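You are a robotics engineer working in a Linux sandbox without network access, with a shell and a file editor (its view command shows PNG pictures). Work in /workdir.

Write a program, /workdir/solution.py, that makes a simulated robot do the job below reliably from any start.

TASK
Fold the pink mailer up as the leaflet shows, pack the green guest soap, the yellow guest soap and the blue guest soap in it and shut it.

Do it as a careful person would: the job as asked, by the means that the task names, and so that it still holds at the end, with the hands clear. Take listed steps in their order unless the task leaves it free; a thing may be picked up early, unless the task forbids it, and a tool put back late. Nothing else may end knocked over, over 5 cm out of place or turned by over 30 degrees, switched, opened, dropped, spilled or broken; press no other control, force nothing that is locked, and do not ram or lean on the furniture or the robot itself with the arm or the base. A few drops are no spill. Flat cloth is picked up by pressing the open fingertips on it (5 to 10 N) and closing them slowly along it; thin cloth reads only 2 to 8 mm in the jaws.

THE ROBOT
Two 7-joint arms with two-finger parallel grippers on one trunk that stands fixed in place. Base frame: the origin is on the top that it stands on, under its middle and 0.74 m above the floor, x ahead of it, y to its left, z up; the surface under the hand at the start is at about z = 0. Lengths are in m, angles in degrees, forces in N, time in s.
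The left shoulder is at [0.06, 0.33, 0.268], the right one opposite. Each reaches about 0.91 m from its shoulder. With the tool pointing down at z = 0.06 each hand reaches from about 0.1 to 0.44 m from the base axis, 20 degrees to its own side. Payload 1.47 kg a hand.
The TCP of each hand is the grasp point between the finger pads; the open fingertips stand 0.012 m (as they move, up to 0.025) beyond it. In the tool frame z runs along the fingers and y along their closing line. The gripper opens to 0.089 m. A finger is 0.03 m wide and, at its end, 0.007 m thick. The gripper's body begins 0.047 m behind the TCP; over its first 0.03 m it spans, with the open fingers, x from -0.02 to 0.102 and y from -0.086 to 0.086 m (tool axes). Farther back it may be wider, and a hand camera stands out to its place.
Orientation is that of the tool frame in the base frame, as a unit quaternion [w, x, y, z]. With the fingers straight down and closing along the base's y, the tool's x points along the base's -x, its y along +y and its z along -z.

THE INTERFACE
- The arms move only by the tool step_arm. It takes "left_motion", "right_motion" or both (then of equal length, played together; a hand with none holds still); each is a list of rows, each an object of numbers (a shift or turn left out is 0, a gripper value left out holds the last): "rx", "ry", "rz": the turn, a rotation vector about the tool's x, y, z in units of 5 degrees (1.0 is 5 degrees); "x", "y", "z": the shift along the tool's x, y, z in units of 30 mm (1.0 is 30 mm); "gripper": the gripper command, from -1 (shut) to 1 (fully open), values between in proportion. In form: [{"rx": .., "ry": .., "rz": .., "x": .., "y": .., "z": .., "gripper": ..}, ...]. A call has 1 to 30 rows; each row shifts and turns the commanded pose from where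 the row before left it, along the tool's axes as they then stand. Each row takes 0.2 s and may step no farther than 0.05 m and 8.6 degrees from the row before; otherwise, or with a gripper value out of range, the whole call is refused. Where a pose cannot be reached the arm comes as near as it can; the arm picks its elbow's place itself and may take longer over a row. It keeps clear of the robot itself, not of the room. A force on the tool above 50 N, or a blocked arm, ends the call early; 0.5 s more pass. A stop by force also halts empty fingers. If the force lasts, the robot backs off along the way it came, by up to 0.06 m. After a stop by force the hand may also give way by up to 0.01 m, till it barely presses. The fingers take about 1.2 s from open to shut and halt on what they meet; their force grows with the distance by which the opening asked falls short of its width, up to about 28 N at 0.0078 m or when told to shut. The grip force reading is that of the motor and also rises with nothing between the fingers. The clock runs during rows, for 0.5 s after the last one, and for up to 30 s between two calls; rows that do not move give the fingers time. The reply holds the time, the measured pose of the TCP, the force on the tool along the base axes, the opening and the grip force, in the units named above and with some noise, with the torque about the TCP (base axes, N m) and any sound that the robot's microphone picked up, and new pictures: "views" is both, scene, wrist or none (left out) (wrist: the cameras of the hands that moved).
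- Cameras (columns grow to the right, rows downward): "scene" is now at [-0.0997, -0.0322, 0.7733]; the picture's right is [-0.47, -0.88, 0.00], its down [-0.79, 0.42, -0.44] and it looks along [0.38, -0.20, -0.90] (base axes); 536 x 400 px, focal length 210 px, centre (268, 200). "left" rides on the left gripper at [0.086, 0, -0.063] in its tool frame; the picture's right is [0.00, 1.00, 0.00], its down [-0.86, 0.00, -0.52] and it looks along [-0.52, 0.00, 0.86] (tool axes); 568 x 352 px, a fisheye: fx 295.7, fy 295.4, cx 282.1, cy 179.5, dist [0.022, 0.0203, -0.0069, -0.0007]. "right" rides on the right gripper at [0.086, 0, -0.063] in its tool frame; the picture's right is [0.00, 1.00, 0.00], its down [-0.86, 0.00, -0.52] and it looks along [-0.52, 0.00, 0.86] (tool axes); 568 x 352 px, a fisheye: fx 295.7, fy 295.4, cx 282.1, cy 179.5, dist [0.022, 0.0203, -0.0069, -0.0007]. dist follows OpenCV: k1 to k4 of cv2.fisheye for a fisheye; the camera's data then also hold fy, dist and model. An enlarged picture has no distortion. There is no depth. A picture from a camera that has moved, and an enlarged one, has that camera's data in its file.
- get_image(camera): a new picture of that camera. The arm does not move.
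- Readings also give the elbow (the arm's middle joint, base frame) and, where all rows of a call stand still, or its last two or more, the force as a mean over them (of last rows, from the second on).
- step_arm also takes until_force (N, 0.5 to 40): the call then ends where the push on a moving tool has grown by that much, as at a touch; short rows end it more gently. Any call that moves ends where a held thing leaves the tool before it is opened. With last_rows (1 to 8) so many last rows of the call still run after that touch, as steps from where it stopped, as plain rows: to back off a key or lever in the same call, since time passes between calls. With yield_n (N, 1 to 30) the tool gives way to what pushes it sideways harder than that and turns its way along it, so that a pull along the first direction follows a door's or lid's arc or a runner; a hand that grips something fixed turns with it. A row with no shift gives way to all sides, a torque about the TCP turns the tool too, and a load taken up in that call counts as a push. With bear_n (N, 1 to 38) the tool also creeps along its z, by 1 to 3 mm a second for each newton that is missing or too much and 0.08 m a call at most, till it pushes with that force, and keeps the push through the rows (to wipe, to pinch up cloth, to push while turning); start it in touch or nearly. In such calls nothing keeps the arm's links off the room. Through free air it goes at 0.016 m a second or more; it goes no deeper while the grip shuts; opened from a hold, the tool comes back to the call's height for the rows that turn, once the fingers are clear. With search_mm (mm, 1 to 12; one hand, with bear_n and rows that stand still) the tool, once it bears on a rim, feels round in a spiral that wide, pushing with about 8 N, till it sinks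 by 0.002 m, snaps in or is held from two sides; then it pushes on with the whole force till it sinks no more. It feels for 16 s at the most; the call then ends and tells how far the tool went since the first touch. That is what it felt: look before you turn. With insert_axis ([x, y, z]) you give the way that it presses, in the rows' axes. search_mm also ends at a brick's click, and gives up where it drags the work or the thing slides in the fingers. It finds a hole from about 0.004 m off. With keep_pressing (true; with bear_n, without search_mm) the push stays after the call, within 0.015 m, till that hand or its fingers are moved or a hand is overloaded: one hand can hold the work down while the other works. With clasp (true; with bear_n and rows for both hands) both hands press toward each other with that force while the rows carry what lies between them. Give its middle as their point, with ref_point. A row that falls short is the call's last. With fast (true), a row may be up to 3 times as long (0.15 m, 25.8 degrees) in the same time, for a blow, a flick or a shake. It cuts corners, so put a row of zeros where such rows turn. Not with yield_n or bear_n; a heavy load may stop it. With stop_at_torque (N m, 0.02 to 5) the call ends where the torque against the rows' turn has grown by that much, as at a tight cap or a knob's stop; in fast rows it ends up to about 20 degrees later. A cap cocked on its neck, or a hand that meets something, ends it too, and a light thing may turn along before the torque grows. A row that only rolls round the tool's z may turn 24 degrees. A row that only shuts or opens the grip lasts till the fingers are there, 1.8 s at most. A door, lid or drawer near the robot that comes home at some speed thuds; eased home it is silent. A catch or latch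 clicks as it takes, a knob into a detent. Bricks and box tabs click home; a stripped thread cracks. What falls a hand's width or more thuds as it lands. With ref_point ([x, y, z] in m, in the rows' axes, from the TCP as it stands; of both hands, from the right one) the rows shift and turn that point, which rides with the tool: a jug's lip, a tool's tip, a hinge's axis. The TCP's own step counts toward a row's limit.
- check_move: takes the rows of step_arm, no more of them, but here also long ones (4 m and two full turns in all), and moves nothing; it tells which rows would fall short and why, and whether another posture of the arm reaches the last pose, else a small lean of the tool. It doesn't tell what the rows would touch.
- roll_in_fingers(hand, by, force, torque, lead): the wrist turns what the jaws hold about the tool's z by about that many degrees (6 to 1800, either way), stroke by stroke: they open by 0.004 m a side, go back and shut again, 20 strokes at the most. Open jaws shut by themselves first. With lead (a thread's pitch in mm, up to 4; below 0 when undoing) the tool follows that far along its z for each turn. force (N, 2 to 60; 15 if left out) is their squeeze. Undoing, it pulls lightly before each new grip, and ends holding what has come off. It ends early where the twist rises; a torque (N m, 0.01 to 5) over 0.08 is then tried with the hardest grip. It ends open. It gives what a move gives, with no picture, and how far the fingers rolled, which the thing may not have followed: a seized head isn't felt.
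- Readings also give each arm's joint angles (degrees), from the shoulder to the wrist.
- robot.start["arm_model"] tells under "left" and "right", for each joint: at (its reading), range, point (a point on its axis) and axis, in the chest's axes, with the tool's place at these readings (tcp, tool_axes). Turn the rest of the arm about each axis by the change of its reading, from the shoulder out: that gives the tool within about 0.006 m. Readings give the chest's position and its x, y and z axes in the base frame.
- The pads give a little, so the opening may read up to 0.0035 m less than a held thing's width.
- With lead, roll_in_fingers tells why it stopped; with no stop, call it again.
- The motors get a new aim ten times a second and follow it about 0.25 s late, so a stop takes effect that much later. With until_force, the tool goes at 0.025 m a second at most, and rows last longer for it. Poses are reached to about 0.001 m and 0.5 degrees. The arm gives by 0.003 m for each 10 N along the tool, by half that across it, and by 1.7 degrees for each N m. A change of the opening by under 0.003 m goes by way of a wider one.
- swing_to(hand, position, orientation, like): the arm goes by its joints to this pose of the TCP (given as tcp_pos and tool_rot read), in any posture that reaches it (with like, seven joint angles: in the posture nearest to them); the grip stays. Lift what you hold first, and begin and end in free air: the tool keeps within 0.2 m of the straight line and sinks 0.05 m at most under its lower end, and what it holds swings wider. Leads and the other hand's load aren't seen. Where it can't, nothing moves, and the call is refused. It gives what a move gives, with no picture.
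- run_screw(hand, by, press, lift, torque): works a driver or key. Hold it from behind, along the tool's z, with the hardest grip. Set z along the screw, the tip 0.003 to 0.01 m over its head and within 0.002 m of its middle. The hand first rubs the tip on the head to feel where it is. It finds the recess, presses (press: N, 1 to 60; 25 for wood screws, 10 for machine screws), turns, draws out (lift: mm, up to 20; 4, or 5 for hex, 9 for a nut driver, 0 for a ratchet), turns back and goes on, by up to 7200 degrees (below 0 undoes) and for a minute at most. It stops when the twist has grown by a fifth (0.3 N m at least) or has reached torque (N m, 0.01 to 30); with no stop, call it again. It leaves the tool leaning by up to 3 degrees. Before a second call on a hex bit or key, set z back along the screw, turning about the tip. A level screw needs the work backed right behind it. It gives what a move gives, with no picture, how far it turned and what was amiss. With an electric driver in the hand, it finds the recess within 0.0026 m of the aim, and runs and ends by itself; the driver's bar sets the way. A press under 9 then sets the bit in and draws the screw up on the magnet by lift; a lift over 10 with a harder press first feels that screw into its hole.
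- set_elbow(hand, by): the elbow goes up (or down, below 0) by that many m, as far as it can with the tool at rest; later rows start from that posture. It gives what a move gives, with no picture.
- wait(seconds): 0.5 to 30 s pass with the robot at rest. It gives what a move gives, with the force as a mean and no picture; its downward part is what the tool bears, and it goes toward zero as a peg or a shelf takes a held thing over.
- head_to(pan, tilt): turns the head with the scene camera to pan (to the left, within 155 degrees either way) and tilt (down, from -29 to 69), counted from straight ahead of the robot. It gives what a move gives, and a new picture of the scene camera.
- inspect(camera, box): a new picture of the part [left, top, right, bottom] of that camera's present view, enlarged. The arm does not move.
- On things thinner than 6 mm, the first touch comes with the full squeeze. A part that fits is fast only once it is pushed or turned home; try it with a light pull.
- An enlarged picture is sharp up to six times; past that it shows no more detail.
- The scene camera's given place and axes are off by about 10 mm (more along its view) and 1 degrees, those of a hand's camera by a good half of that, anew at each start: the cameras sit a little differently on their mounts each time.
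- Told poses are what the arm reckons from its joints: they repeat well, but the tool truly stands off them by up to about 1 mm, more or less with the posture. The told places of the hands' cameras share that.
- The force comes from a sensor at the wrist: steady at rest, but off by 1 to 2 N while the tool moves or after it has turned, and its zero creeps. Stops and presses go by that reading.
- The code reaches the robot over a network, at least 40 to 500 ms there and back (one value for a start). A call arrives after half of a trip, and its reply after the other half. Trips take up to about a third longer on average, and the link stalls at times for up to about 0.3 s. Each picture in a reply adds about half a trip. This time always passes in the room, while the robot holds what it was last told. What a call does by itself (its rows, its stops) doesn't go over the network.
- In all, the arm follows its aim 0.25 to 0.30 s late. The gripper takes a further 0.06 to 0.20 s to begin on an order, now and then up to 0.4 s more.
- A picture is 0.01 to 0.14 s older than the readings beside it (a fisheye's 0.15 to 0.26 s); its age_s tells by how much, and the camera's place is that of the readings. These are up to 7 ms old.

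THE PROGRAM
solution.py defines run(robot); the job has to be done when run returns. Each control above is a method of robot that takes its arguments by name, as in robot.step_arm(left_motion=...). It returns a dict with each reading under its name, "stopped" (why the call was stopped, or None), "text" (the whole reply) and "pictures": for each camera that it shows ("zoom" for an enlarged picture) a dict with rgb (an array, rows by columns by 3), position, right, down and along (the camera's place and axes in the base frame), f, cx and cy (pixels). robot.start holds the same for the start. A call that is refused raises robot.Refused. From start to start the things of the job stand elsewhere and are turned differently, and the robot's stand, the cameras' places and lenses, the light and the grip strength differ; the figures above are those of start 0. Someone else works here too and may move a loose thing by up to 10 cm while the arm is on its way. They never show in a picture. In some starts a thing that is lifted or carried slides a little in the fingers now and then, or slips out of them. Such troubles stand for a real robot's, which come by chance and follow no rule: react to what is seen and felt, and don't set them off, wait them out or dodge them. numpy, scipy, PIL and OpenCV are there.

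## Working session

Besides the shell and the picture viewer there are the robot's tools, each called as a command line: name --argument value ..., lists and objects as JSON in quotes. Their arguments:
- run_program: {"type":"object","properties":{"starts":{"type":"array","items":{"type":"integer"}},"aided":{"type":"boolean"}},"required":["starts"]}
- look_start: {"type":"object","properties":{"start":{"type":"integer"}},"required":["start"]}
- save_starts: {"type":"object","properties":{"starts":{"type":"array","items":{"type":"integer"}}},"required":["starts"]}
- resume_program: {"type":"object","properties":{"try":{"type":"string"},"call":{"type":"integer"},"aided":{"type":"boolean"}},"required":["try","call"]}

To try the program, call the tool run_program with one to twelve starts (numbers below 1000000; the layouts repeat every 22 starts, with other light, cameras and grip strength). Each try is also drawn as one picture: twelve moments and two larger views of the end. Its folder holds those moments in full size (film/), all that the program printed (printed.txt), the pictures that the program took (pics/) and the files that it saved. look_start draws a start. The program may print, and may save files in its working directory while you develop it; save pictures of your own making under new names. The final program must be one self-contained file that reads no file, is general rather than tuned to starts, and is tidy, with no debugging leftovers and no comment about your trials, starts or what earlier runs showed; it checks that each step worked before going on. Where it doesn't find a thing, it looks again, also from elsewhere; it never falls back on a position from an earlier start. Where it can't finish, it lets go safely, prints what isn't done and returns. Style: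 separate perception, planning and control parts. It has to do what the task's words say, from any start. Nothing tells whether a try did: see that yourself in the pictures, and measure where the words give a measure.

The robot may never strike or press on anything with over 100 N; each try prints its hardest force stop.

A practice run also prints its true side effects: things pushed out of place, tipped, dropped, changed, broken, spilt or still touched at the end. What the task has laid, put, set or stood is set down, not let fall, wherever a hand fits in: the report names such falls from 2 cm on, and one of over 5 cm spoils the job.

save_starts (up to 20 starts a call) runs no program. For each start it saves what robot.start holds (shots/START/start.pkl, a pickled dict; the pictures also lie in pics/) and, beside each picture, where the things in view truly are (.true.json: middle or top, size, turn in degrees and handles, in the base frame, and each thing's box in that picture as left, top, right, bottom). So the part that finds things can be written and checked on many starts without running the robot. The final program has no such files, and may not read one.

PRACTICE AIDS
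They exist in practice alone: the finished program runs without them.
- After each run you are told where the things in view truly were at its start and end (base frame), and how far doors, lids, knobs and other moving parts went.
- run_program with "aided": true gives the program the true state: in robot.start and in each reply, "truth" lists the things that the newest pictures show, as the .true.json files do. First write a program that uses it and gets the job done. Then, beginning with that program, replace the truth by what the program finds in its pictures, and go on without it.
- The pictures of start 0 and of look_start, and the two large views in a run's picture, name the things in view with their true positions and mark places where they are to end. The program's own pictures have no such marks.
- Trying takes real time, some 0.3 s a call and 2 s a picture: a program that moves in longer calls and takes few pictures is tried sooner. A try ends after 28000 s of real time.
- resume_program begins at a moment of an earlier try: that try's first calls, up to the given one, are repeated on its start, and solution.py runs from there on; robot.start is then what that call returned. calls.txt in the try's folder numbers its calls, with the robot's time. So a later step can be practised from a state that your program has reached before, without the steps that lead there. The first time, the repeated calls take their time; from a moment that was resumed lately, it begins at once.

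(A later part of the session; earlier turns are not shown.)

```bash
cd /workdir && sed -n 1,380p src/c_planning.py
```

```text
# ======================================================================================================
# Planning: the strokes that fold the card, where to work, and how the arms get there
# ======================================================================================================
# Card springs back by about two fifths of a fold, so each crease is bent well past where it is to stay.

CRUISE = 250                                # height of the fingertips between jobs, above the standing lid
AHEAD = Frame(0, 0, -90)                    # the mailer is worked on with its lid away from the robot
LOOKOUT = (240, 305, 330, 90, 12, -5)
OUTLOOKS = ((330, 300, 330, 90, -20, 0), (130, 260, 290, 10, 0, 0), (200, 310, 250, 250, 12, 10), LOOKOUT)
SWIVELS = np.arange(-30, 61, 5)             # the leans of the elbow to choose from
BERTH = 10                                  # the robot keeps its hands this much farther from its bases
SLOTS, SLOT_Y = (-55, 55, 0), 4             # where the soaps lie in the box
LOW_LIFT, HIGH_LIFT = 28, 70                # a soap is carried over the table and over the box's wall

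# Spots on opposite edges where a finger of the left hand and one of the right can take the flat blank between them:
# X, Y and the bearing of the push.
CLASPS = ([((-X, Y, 0), (X, Y, 180)) for X, Y in ((87.5, 223), (135.7, 165), (147, 77), (147, -77))]
          + [((front, -104.5, 90), (end, 250, 270)) for front, end in ((80, 55), (-30, 55), (30, -55), (-80, -55))])
CLASPS = np.array(CLASPS + [spots[::-1] for spots in CLASPS])
BLANK_MIDDLE = np.array([0, 52])
BLANK_CORNERS = np.array([(side * X, Y, 0) for side in NAME for X, Y in (
    (50, -104), (123, -101), (147, -88), (214, -47), (217, 0), (214, 47), (147, 88), (136, 182), (82, 244), (30, 250))])


def sweep(start, end, step):
    return np.linspace(start, end, 1 + max(1, math.ceil(abs(end - start) / step)))


def through(*stages):
    return [values for a, b in zip(stages, stages[1:]) for values in np.linspace(a, b, 9)]


def card_point(folds, panel, X, Y, inward=0):
    """Where a point of the flat blank gets to in the mailer's frame, and the way its panel faces."""
    axes, origin = Mailer(0, 0, 0, folds).panel_frames()[panel]
    return axes @ [X, Y, inward] + origin, axes[:, 2]


def lid_slope(folds):
    return folds["back"] + folds["lid"]


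def tuck_slope(folds):
    return lid_slope(folds) + folds["tuck"]


def lid_chord(folds):
    """The slope of the line from the back crease to the end of the tuck."""
    return bearing(card_point(folds, "tuck", 0, 250)[0][1:] - [51.5, HALF_CARD])


def side_chord(folds, side):
    """The slope of the line from a side flap's root to its end."""
    X, _, z = card_point(folds, ("inner", side), side * 214.2, 0)[0]
    return bearing([side * X - 103.2, z - HALF_CARD])


def finger_behind(mailer, side, contact, camera, out=0, back=0):
    """The pose in which shut fingertips touch a panel's outer face."""
    point, inward = contact
    pose = mailer.pose(side, *point, camera, out, back)
    outward, axes = -np.append(mailer.way(side * inward[0], inward[1]), inward[2]), tool_axes(pose)
    pose[:3] += outward * (BLADE * abs(outward @ axes[:, 0]) + PAD * abs(outward @ axes[:, 1]))
    return pose


def lid_finger(mailer, side, X, radius, slope, drop=0, lean=0):
    """A fingertip behind the lid, placed by its distance and slope from the back crease."""
    return mailer.pose(side, X, 51.5 + radius * cos(slope), radius * sin(slope) - drop, TO_FRONT, back=lean,
                       at=(BLADE + 1, 0, 0))


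def loosen_lid(mailer, side, bearing_pose):
    """From a fingertip that bears on the tuck's end, up by friction and down again: that leaves the end raised."""
    _, Y, z = mailer.local(bearing_pose[:3])
    radius = Y - 51.5 - BLADE - 1.5
    slopes = [0.5, 1, 2, 3, *sweep(4, 30, 2), 25, 22, 18, 14]
    return ([lid_finger(mailer, side, 0, radius - 2 * (slope / 24) ** 2, slope, -z) for slope in slopes]
            + [lid_finger(mailer, side, 0, 198, 10), lid_finger(mailer, side, 0, 204, 6)])


def raise_lid(mailer, side):
    """From under the raised end of the tuck, up to a right angle and back."""
    def finger(radius, slope):
        drop = np.interp(slope, [2.5, 15, 50, 70], [7, 11, 5, 9])
        return lid_finger(mailer, side, 30, radius, slope, drop, min(22, (slope - 2.5) * 2.5))

    return ([finger(204, 2.5), finger(199, 2.5)] + [finger(194, slope) for slope in sweep(2.5, 95, 3.5)]
            + [finger(195, slope) for slope in sweep(85, 50, 9)] + [finger(212, 50), finger(255, 60)])


def stand_lid(mailer, side, top, X=-30):
    """Pushes the leaning lid forward to the slope `top`."""
    rest = min(lid_chord(mailer.folds), 85)
    return [lid_finger(mailer, side, X, 200, rest - 6, 10)] + [
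        lid_finger(mailer, side, X, np.interp(slope, [90, 140], [186, 163]), slope) for slope in sweep(rest, top, 5)]


def overfold_back(mailer, side):
    """Lays the lid forward, slides down its back and bends the back wall itself, which spares the lid's crease."""
    return stand_lid(mailer, side, 140) + [lid_finger(mailer, side, -30, radius, slope, -HALF_CARD) for radius, slope in (
        (140, 138), (120, 137), (100, 136), (82, 134), (65, 131), (48, 128), (48, 134), (48, 140), (48, 146), (48, 150))]


class Edge:
    """The free edge of a flat flap, as the fingers that pry it up meet it."""

    def __init__(self, mailer, side, crease, out, along, length, gap):
        self.upright, self.length = mailer.pose(side, *crease, 0, TO_FRONT, gap=gap), length
        self.depth, self.span = (PAD, 2 * BLADE) if out[0] else (BLADE, gap + 2 * PAD)
        self.out, self.along = (np.append(mailer.way(side * X, Y), 0) for X, Y in (out, along))

    def pose(self, fold, push, corner=1, below=0, twist=5, roll=0, lean=0):
        """One corner of the fingertips, `push` into the edge and `below` it."""
        aside = self.along * corner * self.span / 2
        pose = self.upright.copy()
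        pose[3:6] += [twist * np.cross(self.out, self.along)[2], *(self.out * lean - self.along * roll)[:2]]
        out, up = spin(fold) @ [self.length, -HALF_CARD] + spin(-lean) @ [0, -below] + [-push, HALF_CARD]
        turned = tool_axes(pose) @ tool_axes(self.upright).T
        pose[:3] += self.out * out + aside + [0, 0, up] - turned @ (aside - self.out * self.depth)
        return pose

    def pry(self, push, harder, top, rise=7):
        """One corner lifts the edge by friction; the other stays low, takes it over and carries it up."""
        first, roll = (math.degrees(math.asin(ratio)) for ratio in (rise / self.length, (rise - 0.5) / self.span))
        path = [self.pose(first * k, push + harder * min(1, 2 * k), roll=roll * k) for k in np.linspace(0.1, 1, 7)]
        push += harder
        path += [self.pose(first, push, twist=twist, roll=roll) for twist in (2, 0)]
        return path + [self.pose(first + (top - first) * k, push * np.interp(k, [0.4, 1], [1, 0.6]), -1, rise - 0.5, -3,
                                 roll * max(0, 1 - 2 * k), 8 * min(1, 2.5 * k)) for k in np.linspace(0, 1, 16) ** 1.15]

    def follow(self, folds, pushes):
        """Goes with the raised edge; near the top the hand leans away from the lid."""
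        return [self.pose(fold, push, -1, 8, 0, np.interp(fold, [60, 85], [0, 18]), np.interp(fold, [60, 85], [8, 0]))
                for fold, push in np.broadcast(folds, pushes)]


def front_edge(mailer, side):
    return Edge(mailer, side, (74, -51.5), (0, -1), (1, 0), 53, 28)


def side_edge(mailer, side):
    return Edge(mailer, side, (103.2, 29), (1, 0), (0, 1), 111, 0)


def front_finger(mailer, side, fold, clear, X=70):
    below = np.interp(fold, [60, 90], [18, 8])
    _, Y, z = card_point({"front": fold}, "front", 0, -104.5 + below * (fold >= 90), -HALF_CARD)[0]
    return mailer.pose(side, X, Y - BLADE - clear, max(2.5, z - below * (fold < 90)), TO_FRONT)


def fold_front(mailer, side, top, X=70):
    rest = min(mailer.folds["front"], 75)
    return [front_finger(mailer, side, rest, 8, X)] + [front_finger(mailer, side, fold, -2, X) for fold in sweep(rest, top, 6)]


def leave_front(mailer, side, top):
    return [front_finger(mailer, side, fold, 0) for fold in sweep(top - 8, 70, 12)] + [
        at_height(front_finger(mailer, side, 70, 0), 75)]


def ear_finger(mailer, side, wall, fold, clear=0, radius=36, camera=TO_FRONT, out=0, back=0):
    ear, sense = (wall + " ear", RIGHT), PANELS[wall][2][1]
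    Y = sense * (51.5 + np.interp(fold, [70, 130], [22, 15 if wall == "back" else 8]))
    contact = card_point({wall: 87, ear: fold}, ear, 100 + radius, Y, -HALF_CARD - clear)
    return finger_behind(mailer, side, contact, camera, out, back)


def fold_back_ear(mailer, side):
    """The way in and the way out. A first stroke from under the wing brings the ear to where a finger fits behind it."""
    def slanted(fold, clear=0):
        return ear_finger(mailer, side, "back", fold, clear, 42, 210, 38, 8)

    def upright(fold, clear=0):
        return ear_finger(mailer, side, "back", fold, clear, np.interp(fold, [35, 90], [50, 36]),
                          back=np.interp(fold, [35, 158], [-25, -30]))

    first = [drawn_back(slanted(-12, 6), 50), slanted(-12, 6), *map(slanted, sweep(-4, 64, 8)), slanted(64, 8)]
    round_it = [mailer.pose(side, 178, -3, 24, 200, 8, 6), mailer.pose(side, 168, -5, 35, 260, -3, -9)]
    return (first + round_it + [upright(32, 7), *map(upright, sweep(32, 172, 7))],
            [*map(upright, sweep(160, 100, 12)), upright(92, 12), mailer.pose(side, 125, -15, 90, TO_FRONT, back=-20)])


def fold_front_ear(mailer, side):
    def finger(fold, clear=0):
        return ear_finger(mailer, side, "front", fold, clear, back=np.interp(fold, [30, 70, 110, 150], [0, -12, -12, 0]))

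    return ([at_height(finger(-20, 8), 90), finger(-20, 8), *map(finger, sweep(-10, 172, 7))],
            [*map(finger, sweep(160, 100, 12)), finger(92, 12), mailer.pose(side, 115, -35, 90, TO_FRONT)])


def side_grip(mailer, side, X, z, gap):
    """Fingers astride a side; the hand leans if the plug on its back would not pass the top of the standing lid."""
    overhang = 39 - card_point(mailer.folds, "tuck", 0, 250)[0][1]
    return mailer.pose(side, X, -24, z, TO_FRONT, back=-np.clip(0.6 * overhang, 0, 8), gap=gap)


def roll_side(mailer, side):
    """Shut fingers roll the side flap over the ears and open on top of it; the inner one then hooks it down.

    An open finger gives way to a push on its back, so the fingers stay shut for as long as they push sideways.
    """
    outer, top, inner = (("outer", RIGHT), ("top", RIGHT), ("inner", RIGHT))
    rest = {(name, RIGHT): mailer.folds[name, side] for name in ("outer", "top", "inner")}
    bent = min(max(rest[top] + rest[inner], 0), 70)

    def finger(fold, bend, clear=0):
        X, _, z = card_point({outer: fold, top: bend / 2, inner: bend / 2}, inner, 214.2, 0, -HALF_CARD)[0]
        slope = max(90, fold + bend)
        return side_grip(mailer, side, X + clear + PAD - 10 * cos(slope), z - 10 * sin(slope), 0)

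    return ([finger(rest[outer], bent, 20)] + [finger(fold, bent) for fold in sweep(rest[outer], 90, 5)]
            + [finger(90, bend) for bend in sweep(bent, 88, 8)]
            + [side_grip(mailer, side, 63.5 + 18.5 * gap / 54, 62, gap) for gap in sweep(0, 54, 4.5)]
            + [side_grip(mailer, side, 82, z, 54) for z in (62, 62, 62, 58, 54, 48, 42)])


def pinch_side(mailer, side):
    """Goes down astride the rolled flap and shuts low on it, which stands the inner wall upright."""
    return [side_grip(mailer, side, *values) for values in (
        (86.5, 41, 54), (86.5, 40, 38), (86.5, 7, 38), (92, 7, 38), (92, 7, 26), (96, 7, 26), (96, 7, 18),
        (100, 7, 18), (100, 7, 0))]


def tuck_grip(mailer, side, X, gap, above=0, depth=25, **folds):
    folds = {**mailer.folds, **folds}
    _, Y, z = card_point(folds, "tuck", 0, 204.3 + depth + above)[0]
    return mailer.pose(side, X, Y, z, TO_MIDDLE, back=90 - tuck_slope(folds), gap=gap)


def tuck_finger(side, mailer, clear):
    """A finger that hangs past the edge of the raised tuck."""
    _, Y, z = card_point(mailer.folds, "tuck", 0, 223)[0]
    thickness = np.interp(z, [7, 11], [PAD, 13.4])
    return mailer.pose(side, 87.5 + thickness + clear, Y + 7 * sin(tuck_slope(mailer.folds)), max(0, z - 26), TO_FRONT)


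def edge_finger(spot, camera, lean, mailer, clear):
    """A finger on the table, flat against the blank's edge and leaning along it."""
    edge = Frame(*mailer.point(*spot[:2])[:2], mailer.yaw + spot[2])
    return edge.pose(RIGHT, -PAD - clear, -12 * np.sign(lean), BLADE * abs(sin(lean)), camera, back=lean)


def finger_path(finger, stages):
    path = [finger(stage, 8) for stage in stages]
    return [drawn_back(path[0], 150), *path, drawn_back(path[-1], 150)]


def slide(mailer, start, goal):
    """The mailer at stages along its way from one place to another."""
    stages = 5 + int(abs(wrap(goal.yaw - start.yaw)) / 6)
    return [mailer.moved(start.toward(goal, part)) for part in np.linspace(0, 1, stages)]


def fold_wing(mailer, side):
    def finger(fold, clear=0):
        wing = ("wing", RIGHT)
        contact = card_point({**mailer.folds, wing: fold}, wing, 129, 170.5, -HALF_CARD - clear)
        return finger_behind(mailer, side, contact, TO_FRONT, np.interp(fold, [90, 140], [15, 0]),
                             np.interp(fold, [20, 80], [0, -15]))

    return ([finger(-8, 8), *map(finger, sweep(0, 163, 7))],
            [*map(finger, sweep(151, 91, 12)), finger(80, 12), shifted(finger(80, 12), z=60)])


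def fold_tuck(mailer, side):
    """A fingertip on the bent tuck's edge takes it round, and lets it come back."""
    def finger(more, tuck):
        _, Y, z = card_point({**mailer.folds, "lid": mailer.folds["lid"] + more, "tuck": tuck}, "tuck", 0, 250, -HALF_CARD)[0]
        return mailer.pose(side, -25, Y, z, TO_FRONT, back=-15)

    path = [finger(*folds) for folds in through((0, mailer.folds["tuck"]), (3, 55), (5, 100), (0, 60))]
    return [shifted(path[0], z=10)] + path


def tuck_in(mailer, side):
    """Astride the tuck's crease, the front finger curls the tuck under; the back one then brings the lid down."""
    def fingers(slope, tuck, depth):
        folds = {**mailer.folds, "lid": slope - mailer.folds["back"], "tuck": tuck}
        _, Y, z = card_point(folds, "tuck", 0, 204.3 + depth, -HALF_CARD)[0]
        return mailer.pose(side, -10, Y, z, TO_END, back=-15, gap=45, at=(0, 22.5, 0))

    path = [fingers(*stage) for stage in through((lid_slope(mailer.folds), mailer.folds["tuck"], 32), (146, 70, 32),
                                                 (147, 127, 32), (155, 131, 28), (167, 114, 19))]
    return [shifted(path[0], z=10)] + path + [shifted(path[-1], mailer.way(0, -10))]


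def lower_lid(mailer, side, slope):
    """Comes down on the lid and turns it to that slope."""
    def finger(lid, clear=0):
        _, Y, z = card_point({**mailer.folds, "lid": lid}, "lid", 0, 192.5, -HALF_CARD - clear)[0]
        return mailer.pose(side, -25, Y, z, TO_FRONT, at=(BLADE, 0, 0))

    return [finger(mailer.folds["lid"], 10), *map(finger, sweep(mailer.folds["lid"], slope - mailer.folds["back"], 2.5))]


def is_packed(mailer, soap):
    corners = mailer.local(soap.placed(block_points((-35, 35), (-22.5, 22.5))))
    return (abs(corners - [0, SLOT_Y]) <= [87, 46]).all()


class Grasp:
    """One hand's hold on a soap: `quarter` turns from along it, and a lean toward the hand's camera."""

    def __init__(self, side, quarter, lean):
        self.kind = self.side, self.quarter, self.lean = side, quarter, lean
        self.width = SOAP_SIZE[1 - quarter % 2]
        self.open, self.tight = min(WIDE, self.width + 21), self.width - 8

    def pose(self, soap, lift, gap):
        along = Frame(*soap.xy, soap.yaw + 90 * self.quarter)
        return along.pose(RIGHT, 8 * np.sign(self.lean), 0, lift + 9 + BLADE * abs(sin(self.lean)),
                          TO_END, self.lean, gap=gap)


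class Planner:
    """Chooses places, grasps and postures that keep the arms clear of the room and of the things."""

    def __init__(self, start):
        self.arms = {side: Arm(start["arm_model"][NAME[side]], np.array(start["chest position"])) for side in NAME}
        self.low, self.high = np.array([-260.0, -425]), np.array([590.0, 425])
        self.scene, self.lead, self.stations, self.failures = None, LEFT, {}, []

    def lay_out(self, scene):
        """Sets where the mailer lies for each stage. The lead hand is the one with more of the table beside it."""
        table, self.scene = scene.table, scene
        self.low[1], self.high[1] = min(-440, table.low[1] - 38), max(440, table.high[1] + 38)
        self.lead = LEFT if table.high[1] > -table.low[1] else RIGHT
        aside, edge = -self.lead, table.high[0]
        flat = min(100, table.free_ahead(-5 * aside, 45) - 292, table.free_ahead(10 * aside, 90) - 260)
        if edge < flat + 265:
            flat = max(flat, edge - 175)
        self.stations["flat"] = Frame(flat, 10 * aside, AHEAD.yaw)
        for name, x, y, from_edge, lane, half_width, from_things in (
                ("lid", 215, 100, 70, 100, 120, 178), ("front", 255, 15, 40, 15, 120, 95),
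                (-self.lead, 275, 90, 25, -60, 30, 92), (self.lead, 275, -55, 25, 95, 30, 92),
                ("shut", 275, 130, 25, 130, 110, 80)):
            x = min(x, edge - from_edge, table.free_ahead(lane * aside, half_width) - from_things)
            self.stations[name] = Frame(x, y * aside, AHEAD.yaw)

    def leeway(self, side, joints):
        """How far postures are from the mast, the other arm, where walls may stand and what the joints allow."""
        arm = self.arms[side]
        points, axes, _ = arm.forward(joints)
        (*_, upper, elbow, wrist, _, hand, _), axes = points.swapaxes(0, 1), axes.swapaxes(0, 1)
        links = np.array([upper, elbow + 50 * axes[3], elbow - 50 * axes[3], *np.linspace(elbow, wrist, 5)[1:-1],
                          wrist + 30 * axes[5], wrist - 30 * axes[5], hand])[..., :2]
        room = [(links - self.low).min(2), (self.high - links).min(2), np.linalg.norm(links, axis=2) - 15,
                215 - side * links[..., 1]]
        return np.minimum(np.min(room, (0, 1)) - 50, 4 * arm.play(joints))

    def way_in(self, side, pose):
        """From a gate on the arm's own side, where it can swing freely, round its base to above a pose."""
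        base = BASE[side]
        radius, heading = np.linalg.norm(pose[:2] - base), bearing(pose[:2] - base)
        twist, gate = wrap(pose[3] - heading), 10 * side
        stages = np.linspace([280, gate, CRUISE, gate + np.clip(twist, -140, 140), 0, 0, pose[6]],
                             [radius, heading, max(CRUISE, pose[2]), heading + twist, *pose[4:]],
                             2 + int(abs(gate - heading) / 12))
        return [np.array([*(base + spin(heading)[:, 0] * radius), *rest]) for radius, heading, *rest in stages]

    def rehearse(self, side, path):
        """The best posture at the gate for the way in, along a path and out again."""
        trip = self.way_in(side, path[0]) + path + self.way_in(side, path[-1])[::-1]
        return self.best_posture(side, sampled(trip, 45, 15))

    def best_posture(self, side, poses):
        """The least leeway on the way through some poses, and the posture at the first that leaves most of it."""
        arm = self.arms[side]
        first, reached = arm.postures(poses[0], SWIVELS)
        joints, least = first.copy(), np.where(reached, 30.0, -100)
        for pose in poses:
            going = least > -40
            if going.any():
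                joints[going], reached = arm.follow(joints[going], pose)
                least[going] = np.where(reached, np.minimum(least[going], self.leeway(side, joints[going])), -100)
        least[1:] = np.minimum(least[1:], least[:-1] + 5)           # a swing may end a little short of its swivel
        best = np.argmax(least - 0.1 * abs(SWIVELS - 20))
```

```bash
cd /workdir && sed -n 380,760p src/c_planning.py
```

```text
        best = np.argmax(least - 0.1 * abs(SWIVELS - 20))
        return least[best], first[best]

    def is_free(self, side, path, margin=4):
        points = np.vstack([hand_points(pose) for pose in sampled(self.way_in(side, path[0]) + path, 40, 20)])
        room = min(self.scene.room_around(points, BERTH).min(), self.scene.to_soaps(points).min())
        return room > margin and self.rehearse(side, path)[0] > 0

    def turning_places(self):
        """Places in the middle of the table by way of which the flat blank can be turned round."""
        x = min(self.scene.table.high[0] - 75, 250)
        return [Frame(*([x - back, y] - spin(yaw) @ BLANK_MIDDLE), yaw)
                for back in (0, 40, 80) for y in (0, -70, 70) for yaw in range(0, 360, 10)]

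    def likely_clasps(self, start, goal):
        """The clasps that, by a rough test, have room all the way from one place to another."""
        scene, table = self.scene, self.scene.table
        stages = [start.toward(goal, part) for part in np.linspace(0, 1, 7)]
        corners = np.array([stage.placed(BLANK_CORNERS) for stage in stages])
        room = np.minimum(table.at(table.to_thing, corners), scene.to_soaps(corners)).min(1)
        if room.min() < min(10, room[0] - 1):
            return []
        tips = np.stack([stage.placed(CLASPS * [1, 1, 0]) for stage in stages], 2)
        arms = tips[..., :2] - POSTS[1:, None]
        reach, across = np.linalg.norm(arms, axis=-1), (tips[:, 0] - tips[:, 1])[:, None]
        apart = (arms[..., 0] * across[..., 1] - arms[..., 1] * across[..., 0]) / reach
        beyond = (arms * across[..., :2]).sum(-1) / reach * [[-1], [1]]
        good = ((reach > 105) & (reach < 580) & (arms[..., 0] > 0.15 * reach) & (np.maximum(apart, beyond) > 110)
                & (scene.room_around(tips + [0, 0, 80]) > 30))
        return CLASPS[good.all((1, 2))]

    def leans(self, side, spot, stages):
        """The leans at which a finger at that spot keeps its wrist off the arm's base and spares the table's edge."""
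        for lean in (0, 12, -12, 22, -22, 32, -32):
            path = [edge_finger(spot, 90, lean, stage, 8) for stage in stages]
            if (all(np.linalg.norm(drawn_back(pose, 300)[:2] - BASE[side]) > 240 for pose in path)
                    and self.scene.table.spares_edge(path)):
                yield lean

    def clasping_fingers(self, spots, stages):
        """A finger of each hand that can stay at its spot on the blank's edge through those stages, or None."""
        leans, fingers = [list(self.leans(side, spot, stages)) for side, spot in zip(NAME, spots)], {}
        for side, spot, choice in zip(NAME, spots, leans if all(leans) else ()):
            for lean, camera in itertools.product(choice, (90 * side, -90 * side)):
                fingers[side] = functools.partial(edge_finger, spot, camera, lean)
                if self.is_free(side, finger_path(fingers[side], stages)):
                    break
            else:
                return None
        return fingers or None

    def next_slide(self, station):
        """The stages and the two fingers of the first in the shortest series of slides to a station."""
        mailer, count = self.scene.mailer, itertools.count()
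        if lid_chord(mailer.folds) > 8:
            return slide(mailer, mailer, station), {side: functools.partial(tuck_finger, side) for side in NAME}

        def slides_from(start, cost, first):
            for goal in unreached:
                if abs(wrap(goal.yaw - start.yaw)) < 85:
                    left = (goal is not station) * (0.5 + goal.off(station, 400) / 400)
                    heapq.heappush(queue, (cost + left, next(count), cost + 1, start, goal, first))

        queue, unreached = [], [station, *self.turning_places()]
        slides_from(mailer, 0, None)
        while queue:
            *_, cost, start, goal, first = heapq.heappop(queue)
            for spots in self.likely_clasps(start, goal) if goal in unreached else ():
                stages = slide(mailer, start, goal)
                fingers = self.clasping_fingers(spots, stages)
                if fingers:
                    if goal is station:
                        return first or (stages, fingers)
                    unreached.remove(goal)
                    slides_from(goal, cost, first or (stages, fingers))
                    break
        raise Trouble("there is no room to slide the blank")

    def in_the_way(self, soap, margin=25):
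        """Whether a soap lies where the unfolded mailer will be or pass."""
        mailer, points = self.scene.mailer, soap.placed(block_points((-35, 35), (-22.5, 22.5), (0, 0)))
        places = [self.stations[name] for name in ("lid", "front", LEFT, RIGHT)]
        if abs(wrap(mailer.yaw - AHEAD.yaw)) > 85:
            places += self.turning_places()[:36:2]
        if lid_slope(mailer.folds) < 30:
            places += slide(mailer, mailer, self.stations["flat"])
        return Mailer(0, 0, 0).distance(np.vstack([place.local(points) for place in places])).min() < margin

    def _passes(self, colour, grasp, stages, gap):
        """Whether hand and soap keep clear through the stages, each a place of the soap and its lift."""
        scene = self.scene
        hand = np.vstack([hand_points(grasp.pose(soap, lift, gap)) for soap, lift in stages])
        load = [soap.placed(block_points((-35, 35), (-22.5, 22.5), (lift, lift + 20))) for soap, lift in stages if lift > 9]
        points = np.vstack([hand, *load])
        near = points[(np.linalg.norm(points[:, :2] - scene.mailer.xy, axis=1) < 280) & (points[:, 2] < 210)]
        return (min(scene.room_around(points).min(), scene.room_around(hand, BERTH).min()) > 8
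                and scene.to_soaps(points, colour).min() > 2
                and (scene.mailer.distance(near) > np.where(near[:, 2] > 20, 11, 2.5)).all())

    def nearer_side(self, place):
        return min(NAME, key=lambda side: np.linalg.norm(place.xy - BASE[side]))

    def grasps(self, colour, soap, quarters, leans):
        sides = [self.nearer_side(soap)] + [-self.nearer_side(soap)] * (abs(soap.xy[1]) < 200).item()
        choices = [Grasp(side, quarter, lean) for side, lean, quarter in itertools.product(sides, leans, quarters)]
        for grasp in sorted(choices, key=lambda grasp: self.failures.count((colour, grasp.kind))):
            for grasp.open in (grasp.open, grasp.width + 9):
                if self._passes(colour, grasp, [(soap, 0), (soap, 9)], grasp.open):
                    if self.rehearse(grasp.side, [grasp.pose(soap, 0, grasp.open)])[0] > 4:
                        yield grasp
                    break

    def route(self, colour, grasp, ending):
        """A short, low and clear way for a soap round the arm's base and on through the stages of `ending`, or None."""
        soap, base = self.scene.soaps[colour], BASE[grasp.side]

        def polar(place, lift):
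            heading = bearing(place.xy - base)
            return np.array([np.linalg.norm(place.xy - base), heading, wrap(place.yaw + 90 * grasp.quarter - heading), lift])

        def stage(node):
            radius, heading, twist, lift = origin + cell * node
            return Frame(*(base + spin(heading)[:, 0] * radius), heading + twist - 90 * grasp.quarter), lift

        def is_clear(node):
            return self._passes(colour, grasp, [stage(node)], grasp.width)

        origin, cell = polar(soap, LOW_LIFT), np.array([20, 4, 15, HIGH_LIFT - LOW_LIFT])
        goal, steps = np.round((polar(*ending[0]) - origin) / cell), np.array(list(itertools.product((-1, 0, 1), repeat=4)))
        queue, seen = [(0, 0, [(0, 0, 0, 0)])], set()
        while queue and len(seen) < 1500:
            _, cost, nodes = heapq.heappop(queue)
            last = nodes[-1]
            if last in seen or cost and is_clear(last) and not is_clear(np.mean(nodes[-2:], 0)):
                continue
            seen.add(last)
            if cost and not is_clear(last):
                continue
            if (last == goal).all():
                stages = [(soap, 0), (soap, LOW_LIFT), *map(stage, nodes[1:-1]), *ending]
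                path = [grasp.pose(place, lift, grasp.tight) for place, lift in stages]
                return path if self.rehearse(grasp.side, path)[0] > 0 else None
            for node in last + steps[last[3] + steps[:, 3] >= 0]:
                spent = cost + np.linalg.norm(node - last) + 0.3 * node[3] ** 2
                heapq.heappush(queue, (spent + 3 * np.linalg.norm(node - goal), spent, nodes + [tuple(node)]))
        return None

    def packing(self, colour):
        """A grasp and a path that take a soap to a free place in the box, or None."""
        mailer, soaps = self.scene.mailer, self.scene.soaps
        others = [mailer.local(soap.xy)[0] for name, soap in soaps.items() if name != colour and is_packed(mailer, soap)]
        slot = max(SLOTS, key=lambda X: min([abs(X - other) for other in others] + [45]))
        for grasp in self.grasps(colour, soaps[colour], (0, 2), (15,)):
            ending = [(Frame(*mailer.point(X, Y)[:2], mailer.yaw - 90 - 90 * grasp.quarter), lift)
                      for X, Y, lift in ((140 * grasp.side, -20, HIGH_LIFT), (slot, -10, HIGH_LIFT),
                                         (slot, SLOT_Y - 2, HIGH_LIFT), (slot, SLOT_Y, 3))]
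            path = self.route(colour, grasp, ending)
            if path:
                return grasp, path
        return None

    def parking_spots(self, colour, grasp):
        """Spots out of the mailer's way where a grasp can leave a soap, and from where it can be packed."""
        scene, table, soap, base = self.scene, self.scene.table, self.scene.soaps[colour], BASE[grasp.side]
        spots = [(Frame(*(base + spin(heading)[:, 0] * radius), heading + twist), twist)
                 for radius in (180, 210, 250, 290, 330, 370) for heading in range(-100, 101, 5)
                 for twist in range(-180, 180, 45 if radius > 240 else 180)]
        spots.sort(key=lambda entry: entry[0].off(soap, 10) + 120 * abs(sin(entry[1])))
        for spot, twist in spots:
            if (table.at(table.inset, spot.xy) > 42 and table.at(table.to_thing, spot.xy) > 65
                    and spot.off(soap, 35) > 30 and scene.to_soaps(spot.point(0, 0), colour) > 50
                    and np.linalg.norm(drawn_back(grasp.pose(spot, 0, 0), 250)[:2] - base) > 235
                    and not self.in_the_way(spot, 37) and self._passes(colour, grasp, [(spot, 0)], grasp.width + 12)
                    and self.rehearse(grasp.side, [grasp.pose(spot, 0, grasp.open)])[0] > 4
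                    and any(self.grasps(colour, spot, (0 if abs(twist) <= 90 else 2,), (15,)))):
                yield spot

    def parking(self, colour):
        """A grasp and a path that set a soap aside, or None."""
        for grasp in self.grasps(colour, self.scene.soaps[colour], (0, 2, 1, 3), (0, 15, -15, 22, -22, 30, -30, -42)):
            for spot in itertools.islice(self.parking_spots(colour, grasp), 0, 15, 3):
                path = self.route(colour, grasp, [(spot, LOW_LIFT), (spot, 0)])
                if path:
                    return grasp, path
        return None
```

```bash
cd /workdir && cat src/d_control.py
```

```text
# ======================================================================================================
# Control: moving the hands and feeling for contact
# ======================================================================================================

class Hands:
    """Drives both hands by poses, and keeps track of what they were last told."""

    def __init__(self, robot):
        self.robot, self.last = robot, robot.start
        self.aim = {side: self.measured(side) for side in NAME}
        self.heard, self.busy = "", LEFT

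    def call(self, name, **arguments):
        try:
            reply = getattr(self.robot, name)(**arguments)
        except self.robot.Refused as refusal:
            raise Trouble(str(refusal)) from None
        if "left_tcp_pos" in reply:
            self.last = reply
        self.heard += reply["text"]
        return reply

    def wait(self, seconds=0.5):
        self.call("wait", seconds=seconds)

    def gap(self, side):
        return self.last[NAME[side] + "_grip_width"] * 1000

    def force(self, side):
        return np.array(self.last.get(NAME[side] + "_mean force", self.last[NAME[side] + "_wrist_force"]))

    def measured(self, side, gap=None):
        w, x, y, z = self.last[NAME[side] + "_tool_rot"]
        axes = Rotation.from_quat([x, y, z, w]).as_matrix()
        gap, tail = self.gap(side) if gap is None else gap, -axes[:, 2]
        tip = np.array(self.last[NAME[side] + "_tcp_pos"]) * 1000 - tail * finger_reach(gap)
        lean = spin(bearing(tail))[:, 0] * math.degrees(math.acos(min(1, tail[2])))
        return np.array([*tip, bearing(turn([lean[1], -lean[0], 0]) @ axes[:, 0]), *lean, gap])

    def swing(self, side, pose, joints):
        """Goes through free air to a pose, in the posture given."""
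        self.grip(side, pose[6])
        tcp, axes = tcp_of(pose)
        x, y, z, w = Rotation.from_matrix(axes).as_quat().tolist()
        reply = self.call("swing_to", hand=NAME[side], position=(tcp / 1000).tolist(), orientation=[w, x, y, z],
                          like=joints.tolist())
        if reply["stopped"]:
            self.aim[side] = self.measured(side, pose[6])
            raise Trouble(reply["stopped"])
        self.aim[side] = pose

    def grip(self, side, gap):
        if gap != self.aim[side][6]:
            self.move({side: with_gap(self.aim[side], gap)})

    def _row(self, side, pose):
        (start, before), (end, after) = tcp_of(self.aim[side]), tcp_of(pose)
        rotation = np.degrees(Rotation.from_matrix(before.T @ after).as_rotvec())
        values = np.append(before.T @ (end - start) / 30, rotation / 5).round(7)
        row = dict(zip(("x", "y", "z", "rx", "ry", "rz"), values.tolist()))
        if pose[6] != self.aim[side][6]:
            row["gripper"] = float(np.clip(2 * pose[6] / WIDE - 1, -1, 1))
        self.aim[side] = pose
        return row

    def _timed(self, paths, pace):
        """The poses row by row. The arms lag and would cut a sharp corner, so they rest there."""
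        paths = {side: np.vstack([self.aim[side], path]) for side, path in paths.items()}
        rows, speed = {side: [] for side in paths}, None
        for leg in range(1, max(map(len, paths.values()))):
            ends = {side: path[np.minimum([leg - 1, leg], len(path) - 1)] for side, path in paths.items()}
            steps = max(steps_needed(a, b, pace) for a, b in ends.values())
            before, speed = speed, np.array([b[:3] - a[:3] for a, b in ends.values()]) / steps
            corner = leg > 1 and np.linalg.norm(speed - before) > 12
            for side, (a, b) in ends.items():
                rows[side] += [a] * (2 if corner else 0) + between(a, b, steps)
        return rows

    def move(self, paths, pace=35, alarms=6):
        """Moves one hand or both together through poses, by at most `pace` a row.

        Card that springs off a finger is reported as a lost load and halts both hands; so many alarms are passed over.
        """
        rest, self.busy = self._timed(paths, pace), min(paths)
        while any(rest.values()):
            rows = {NAME[side] + "_motion": [self._row(side, pose) for pose in rest[side][:30]] for side in rest}
            reply = self.call("step_arm", **rows)
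            if reply["stopped"] or "short by" in reply["text"] or "out of reach" in reply["text"]:
                row = re.search(r"row (\d+)", reply["text"])
                rest = {side: path[int(row.group(1)) - 1 if row else 0:] for side, path in rest.items()}
                idle = {side: self.aim[side] for side in NAME if side not in rest}
                self.aim = {side: self.measured(side, rest.get(side, [self.aim[side]])[0][6]) for side in NAME}
                if "left the tool" not in reply["text"]:
                    raise Blocked(reply["stopped"] or "a pose is out of reach")
                if not alarms:
                    raise Trouble(reply["stopped"])
                if idle:
                    self.move(idle, 2, alarms - 1)
                return self.move(rest, pace + 1, alarms - 1)
            rest = {side: path[30:] for side, path in rest.items()}

    def settle(self, *sides):
        """In free air, takes out what the hands have drifted from their aims."""
        goals = {side: self.aim[side] for side in sides}
        for _ in range(2):
            now = {side: self.measured(side, goal[6]) for side, goal in goals.items()}
            off = {side: goal for side, goal in goals.items() if np.abs(pose_change(now[side], goal)).max() > 0.8}
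            if off:
                self.aim.update({side: now[side] for side in off})
                self.move(off)

    def go(self, goals):
        self.move(goals)
        self.settle(*goals)

    def touch(self, poses):
        """Lands the fingertips gently on the table; gives the height at which each came to rest."""
        self.move({side: [shifted(pose, z=z) for z in (6, 4, 3, *np.arange(2.4, -2.1, -0.4))]
                   for side, pose in poses.items()})
        return {side: self.measured(side)[2] for side in poses}

    def press(self, side, force, brace=(0, 0)):
        """Presses on flat card below the hand, with no sideways load but `brace`."""
        pose, zero = self.aim[side], self.force(side)
        self.move({side: [at_height(pose, z) for z in (8, 6, 5, *np.arange(4.4, 1.9, -0.4), 1, -0.5, -2)]})
        felt = self.force(side) - zero
        more = force / max(felt[2], 8)
        self.move({side: shifted(at_height(pose, max(-14, 2.3 - 4.3 * more)), (felt[:2] * more + brace) / 2.3)}, 2)
        felt = self.force(side) - zero
        deeper = max(-14.5 - self.aim[side][2], min(0, felt[2] - force) / 3)
        self.move({side: shifted(self.aim[side], (felt[:2] + brace) / 3.5, deeper)}, 2)

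    def bear(self, side, way, force):
        """Lands 5 mm before an edge and pushes on it with that force; gives the depth of the push."""
        pose, zero = self.aim[side], self.force(side)[:2] @ way
        start, depth = at_height(pose, self.touch({side: at_height(pose, 0)})[side] - 0.6), force / 2.2
        for _ in range(4):
            self.move({side: [at_height(self.aim[side], start[2]), shifted(start, way * (5 + depth))]}, 2)
            lacking = force - (zero - self.force(side)[:2] @ way)
            if lacking < 0.8:
                return depth
            depth += min(3, lacking / 1.5)
        raise Trouble("the card's edge was not felt")

    def pinch(self, side, thickest):
        """Shuts the fingers on card."""
        self.grip(side, 0)
        if not 0.8 < self.gap(side) < thickest:
            raise Trouble("the fingers did not close on the card")

    def holds(self, side, width):
        return abs(self.gap(side) - width) < 4

    def set_down(self, side, path, width):
        """Carries a thing of that width along a path and lowers it gently at the end."""
        if not self.holds(side, width):
            raise Trouble("the fingers did not close on the soap")
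        self.move({side: path[:-1]}, 16, alarms=0)
        self.settle(side)
        self.move({side: shifted(path[-1], z=8)}, 8, alarms=0)
        self.move({side: shifted(path[-1], z=-0.5)}, 1)

    def rise(self, side, height=CRUISE):
        """Lets go of any card and takes the hand straight up."""
        if self.aim[side][2] < height - 15:
            if self.aim[side][6] < 25 and self.gap(side) > 0.8:
                self.grip(side, max(30, self.gap(side) + 15))
            self.move({side: [shifted(self.aim[side], z=z) for z in (4, 8, 14)] + [at_height(self.aim[side], height)]})
```

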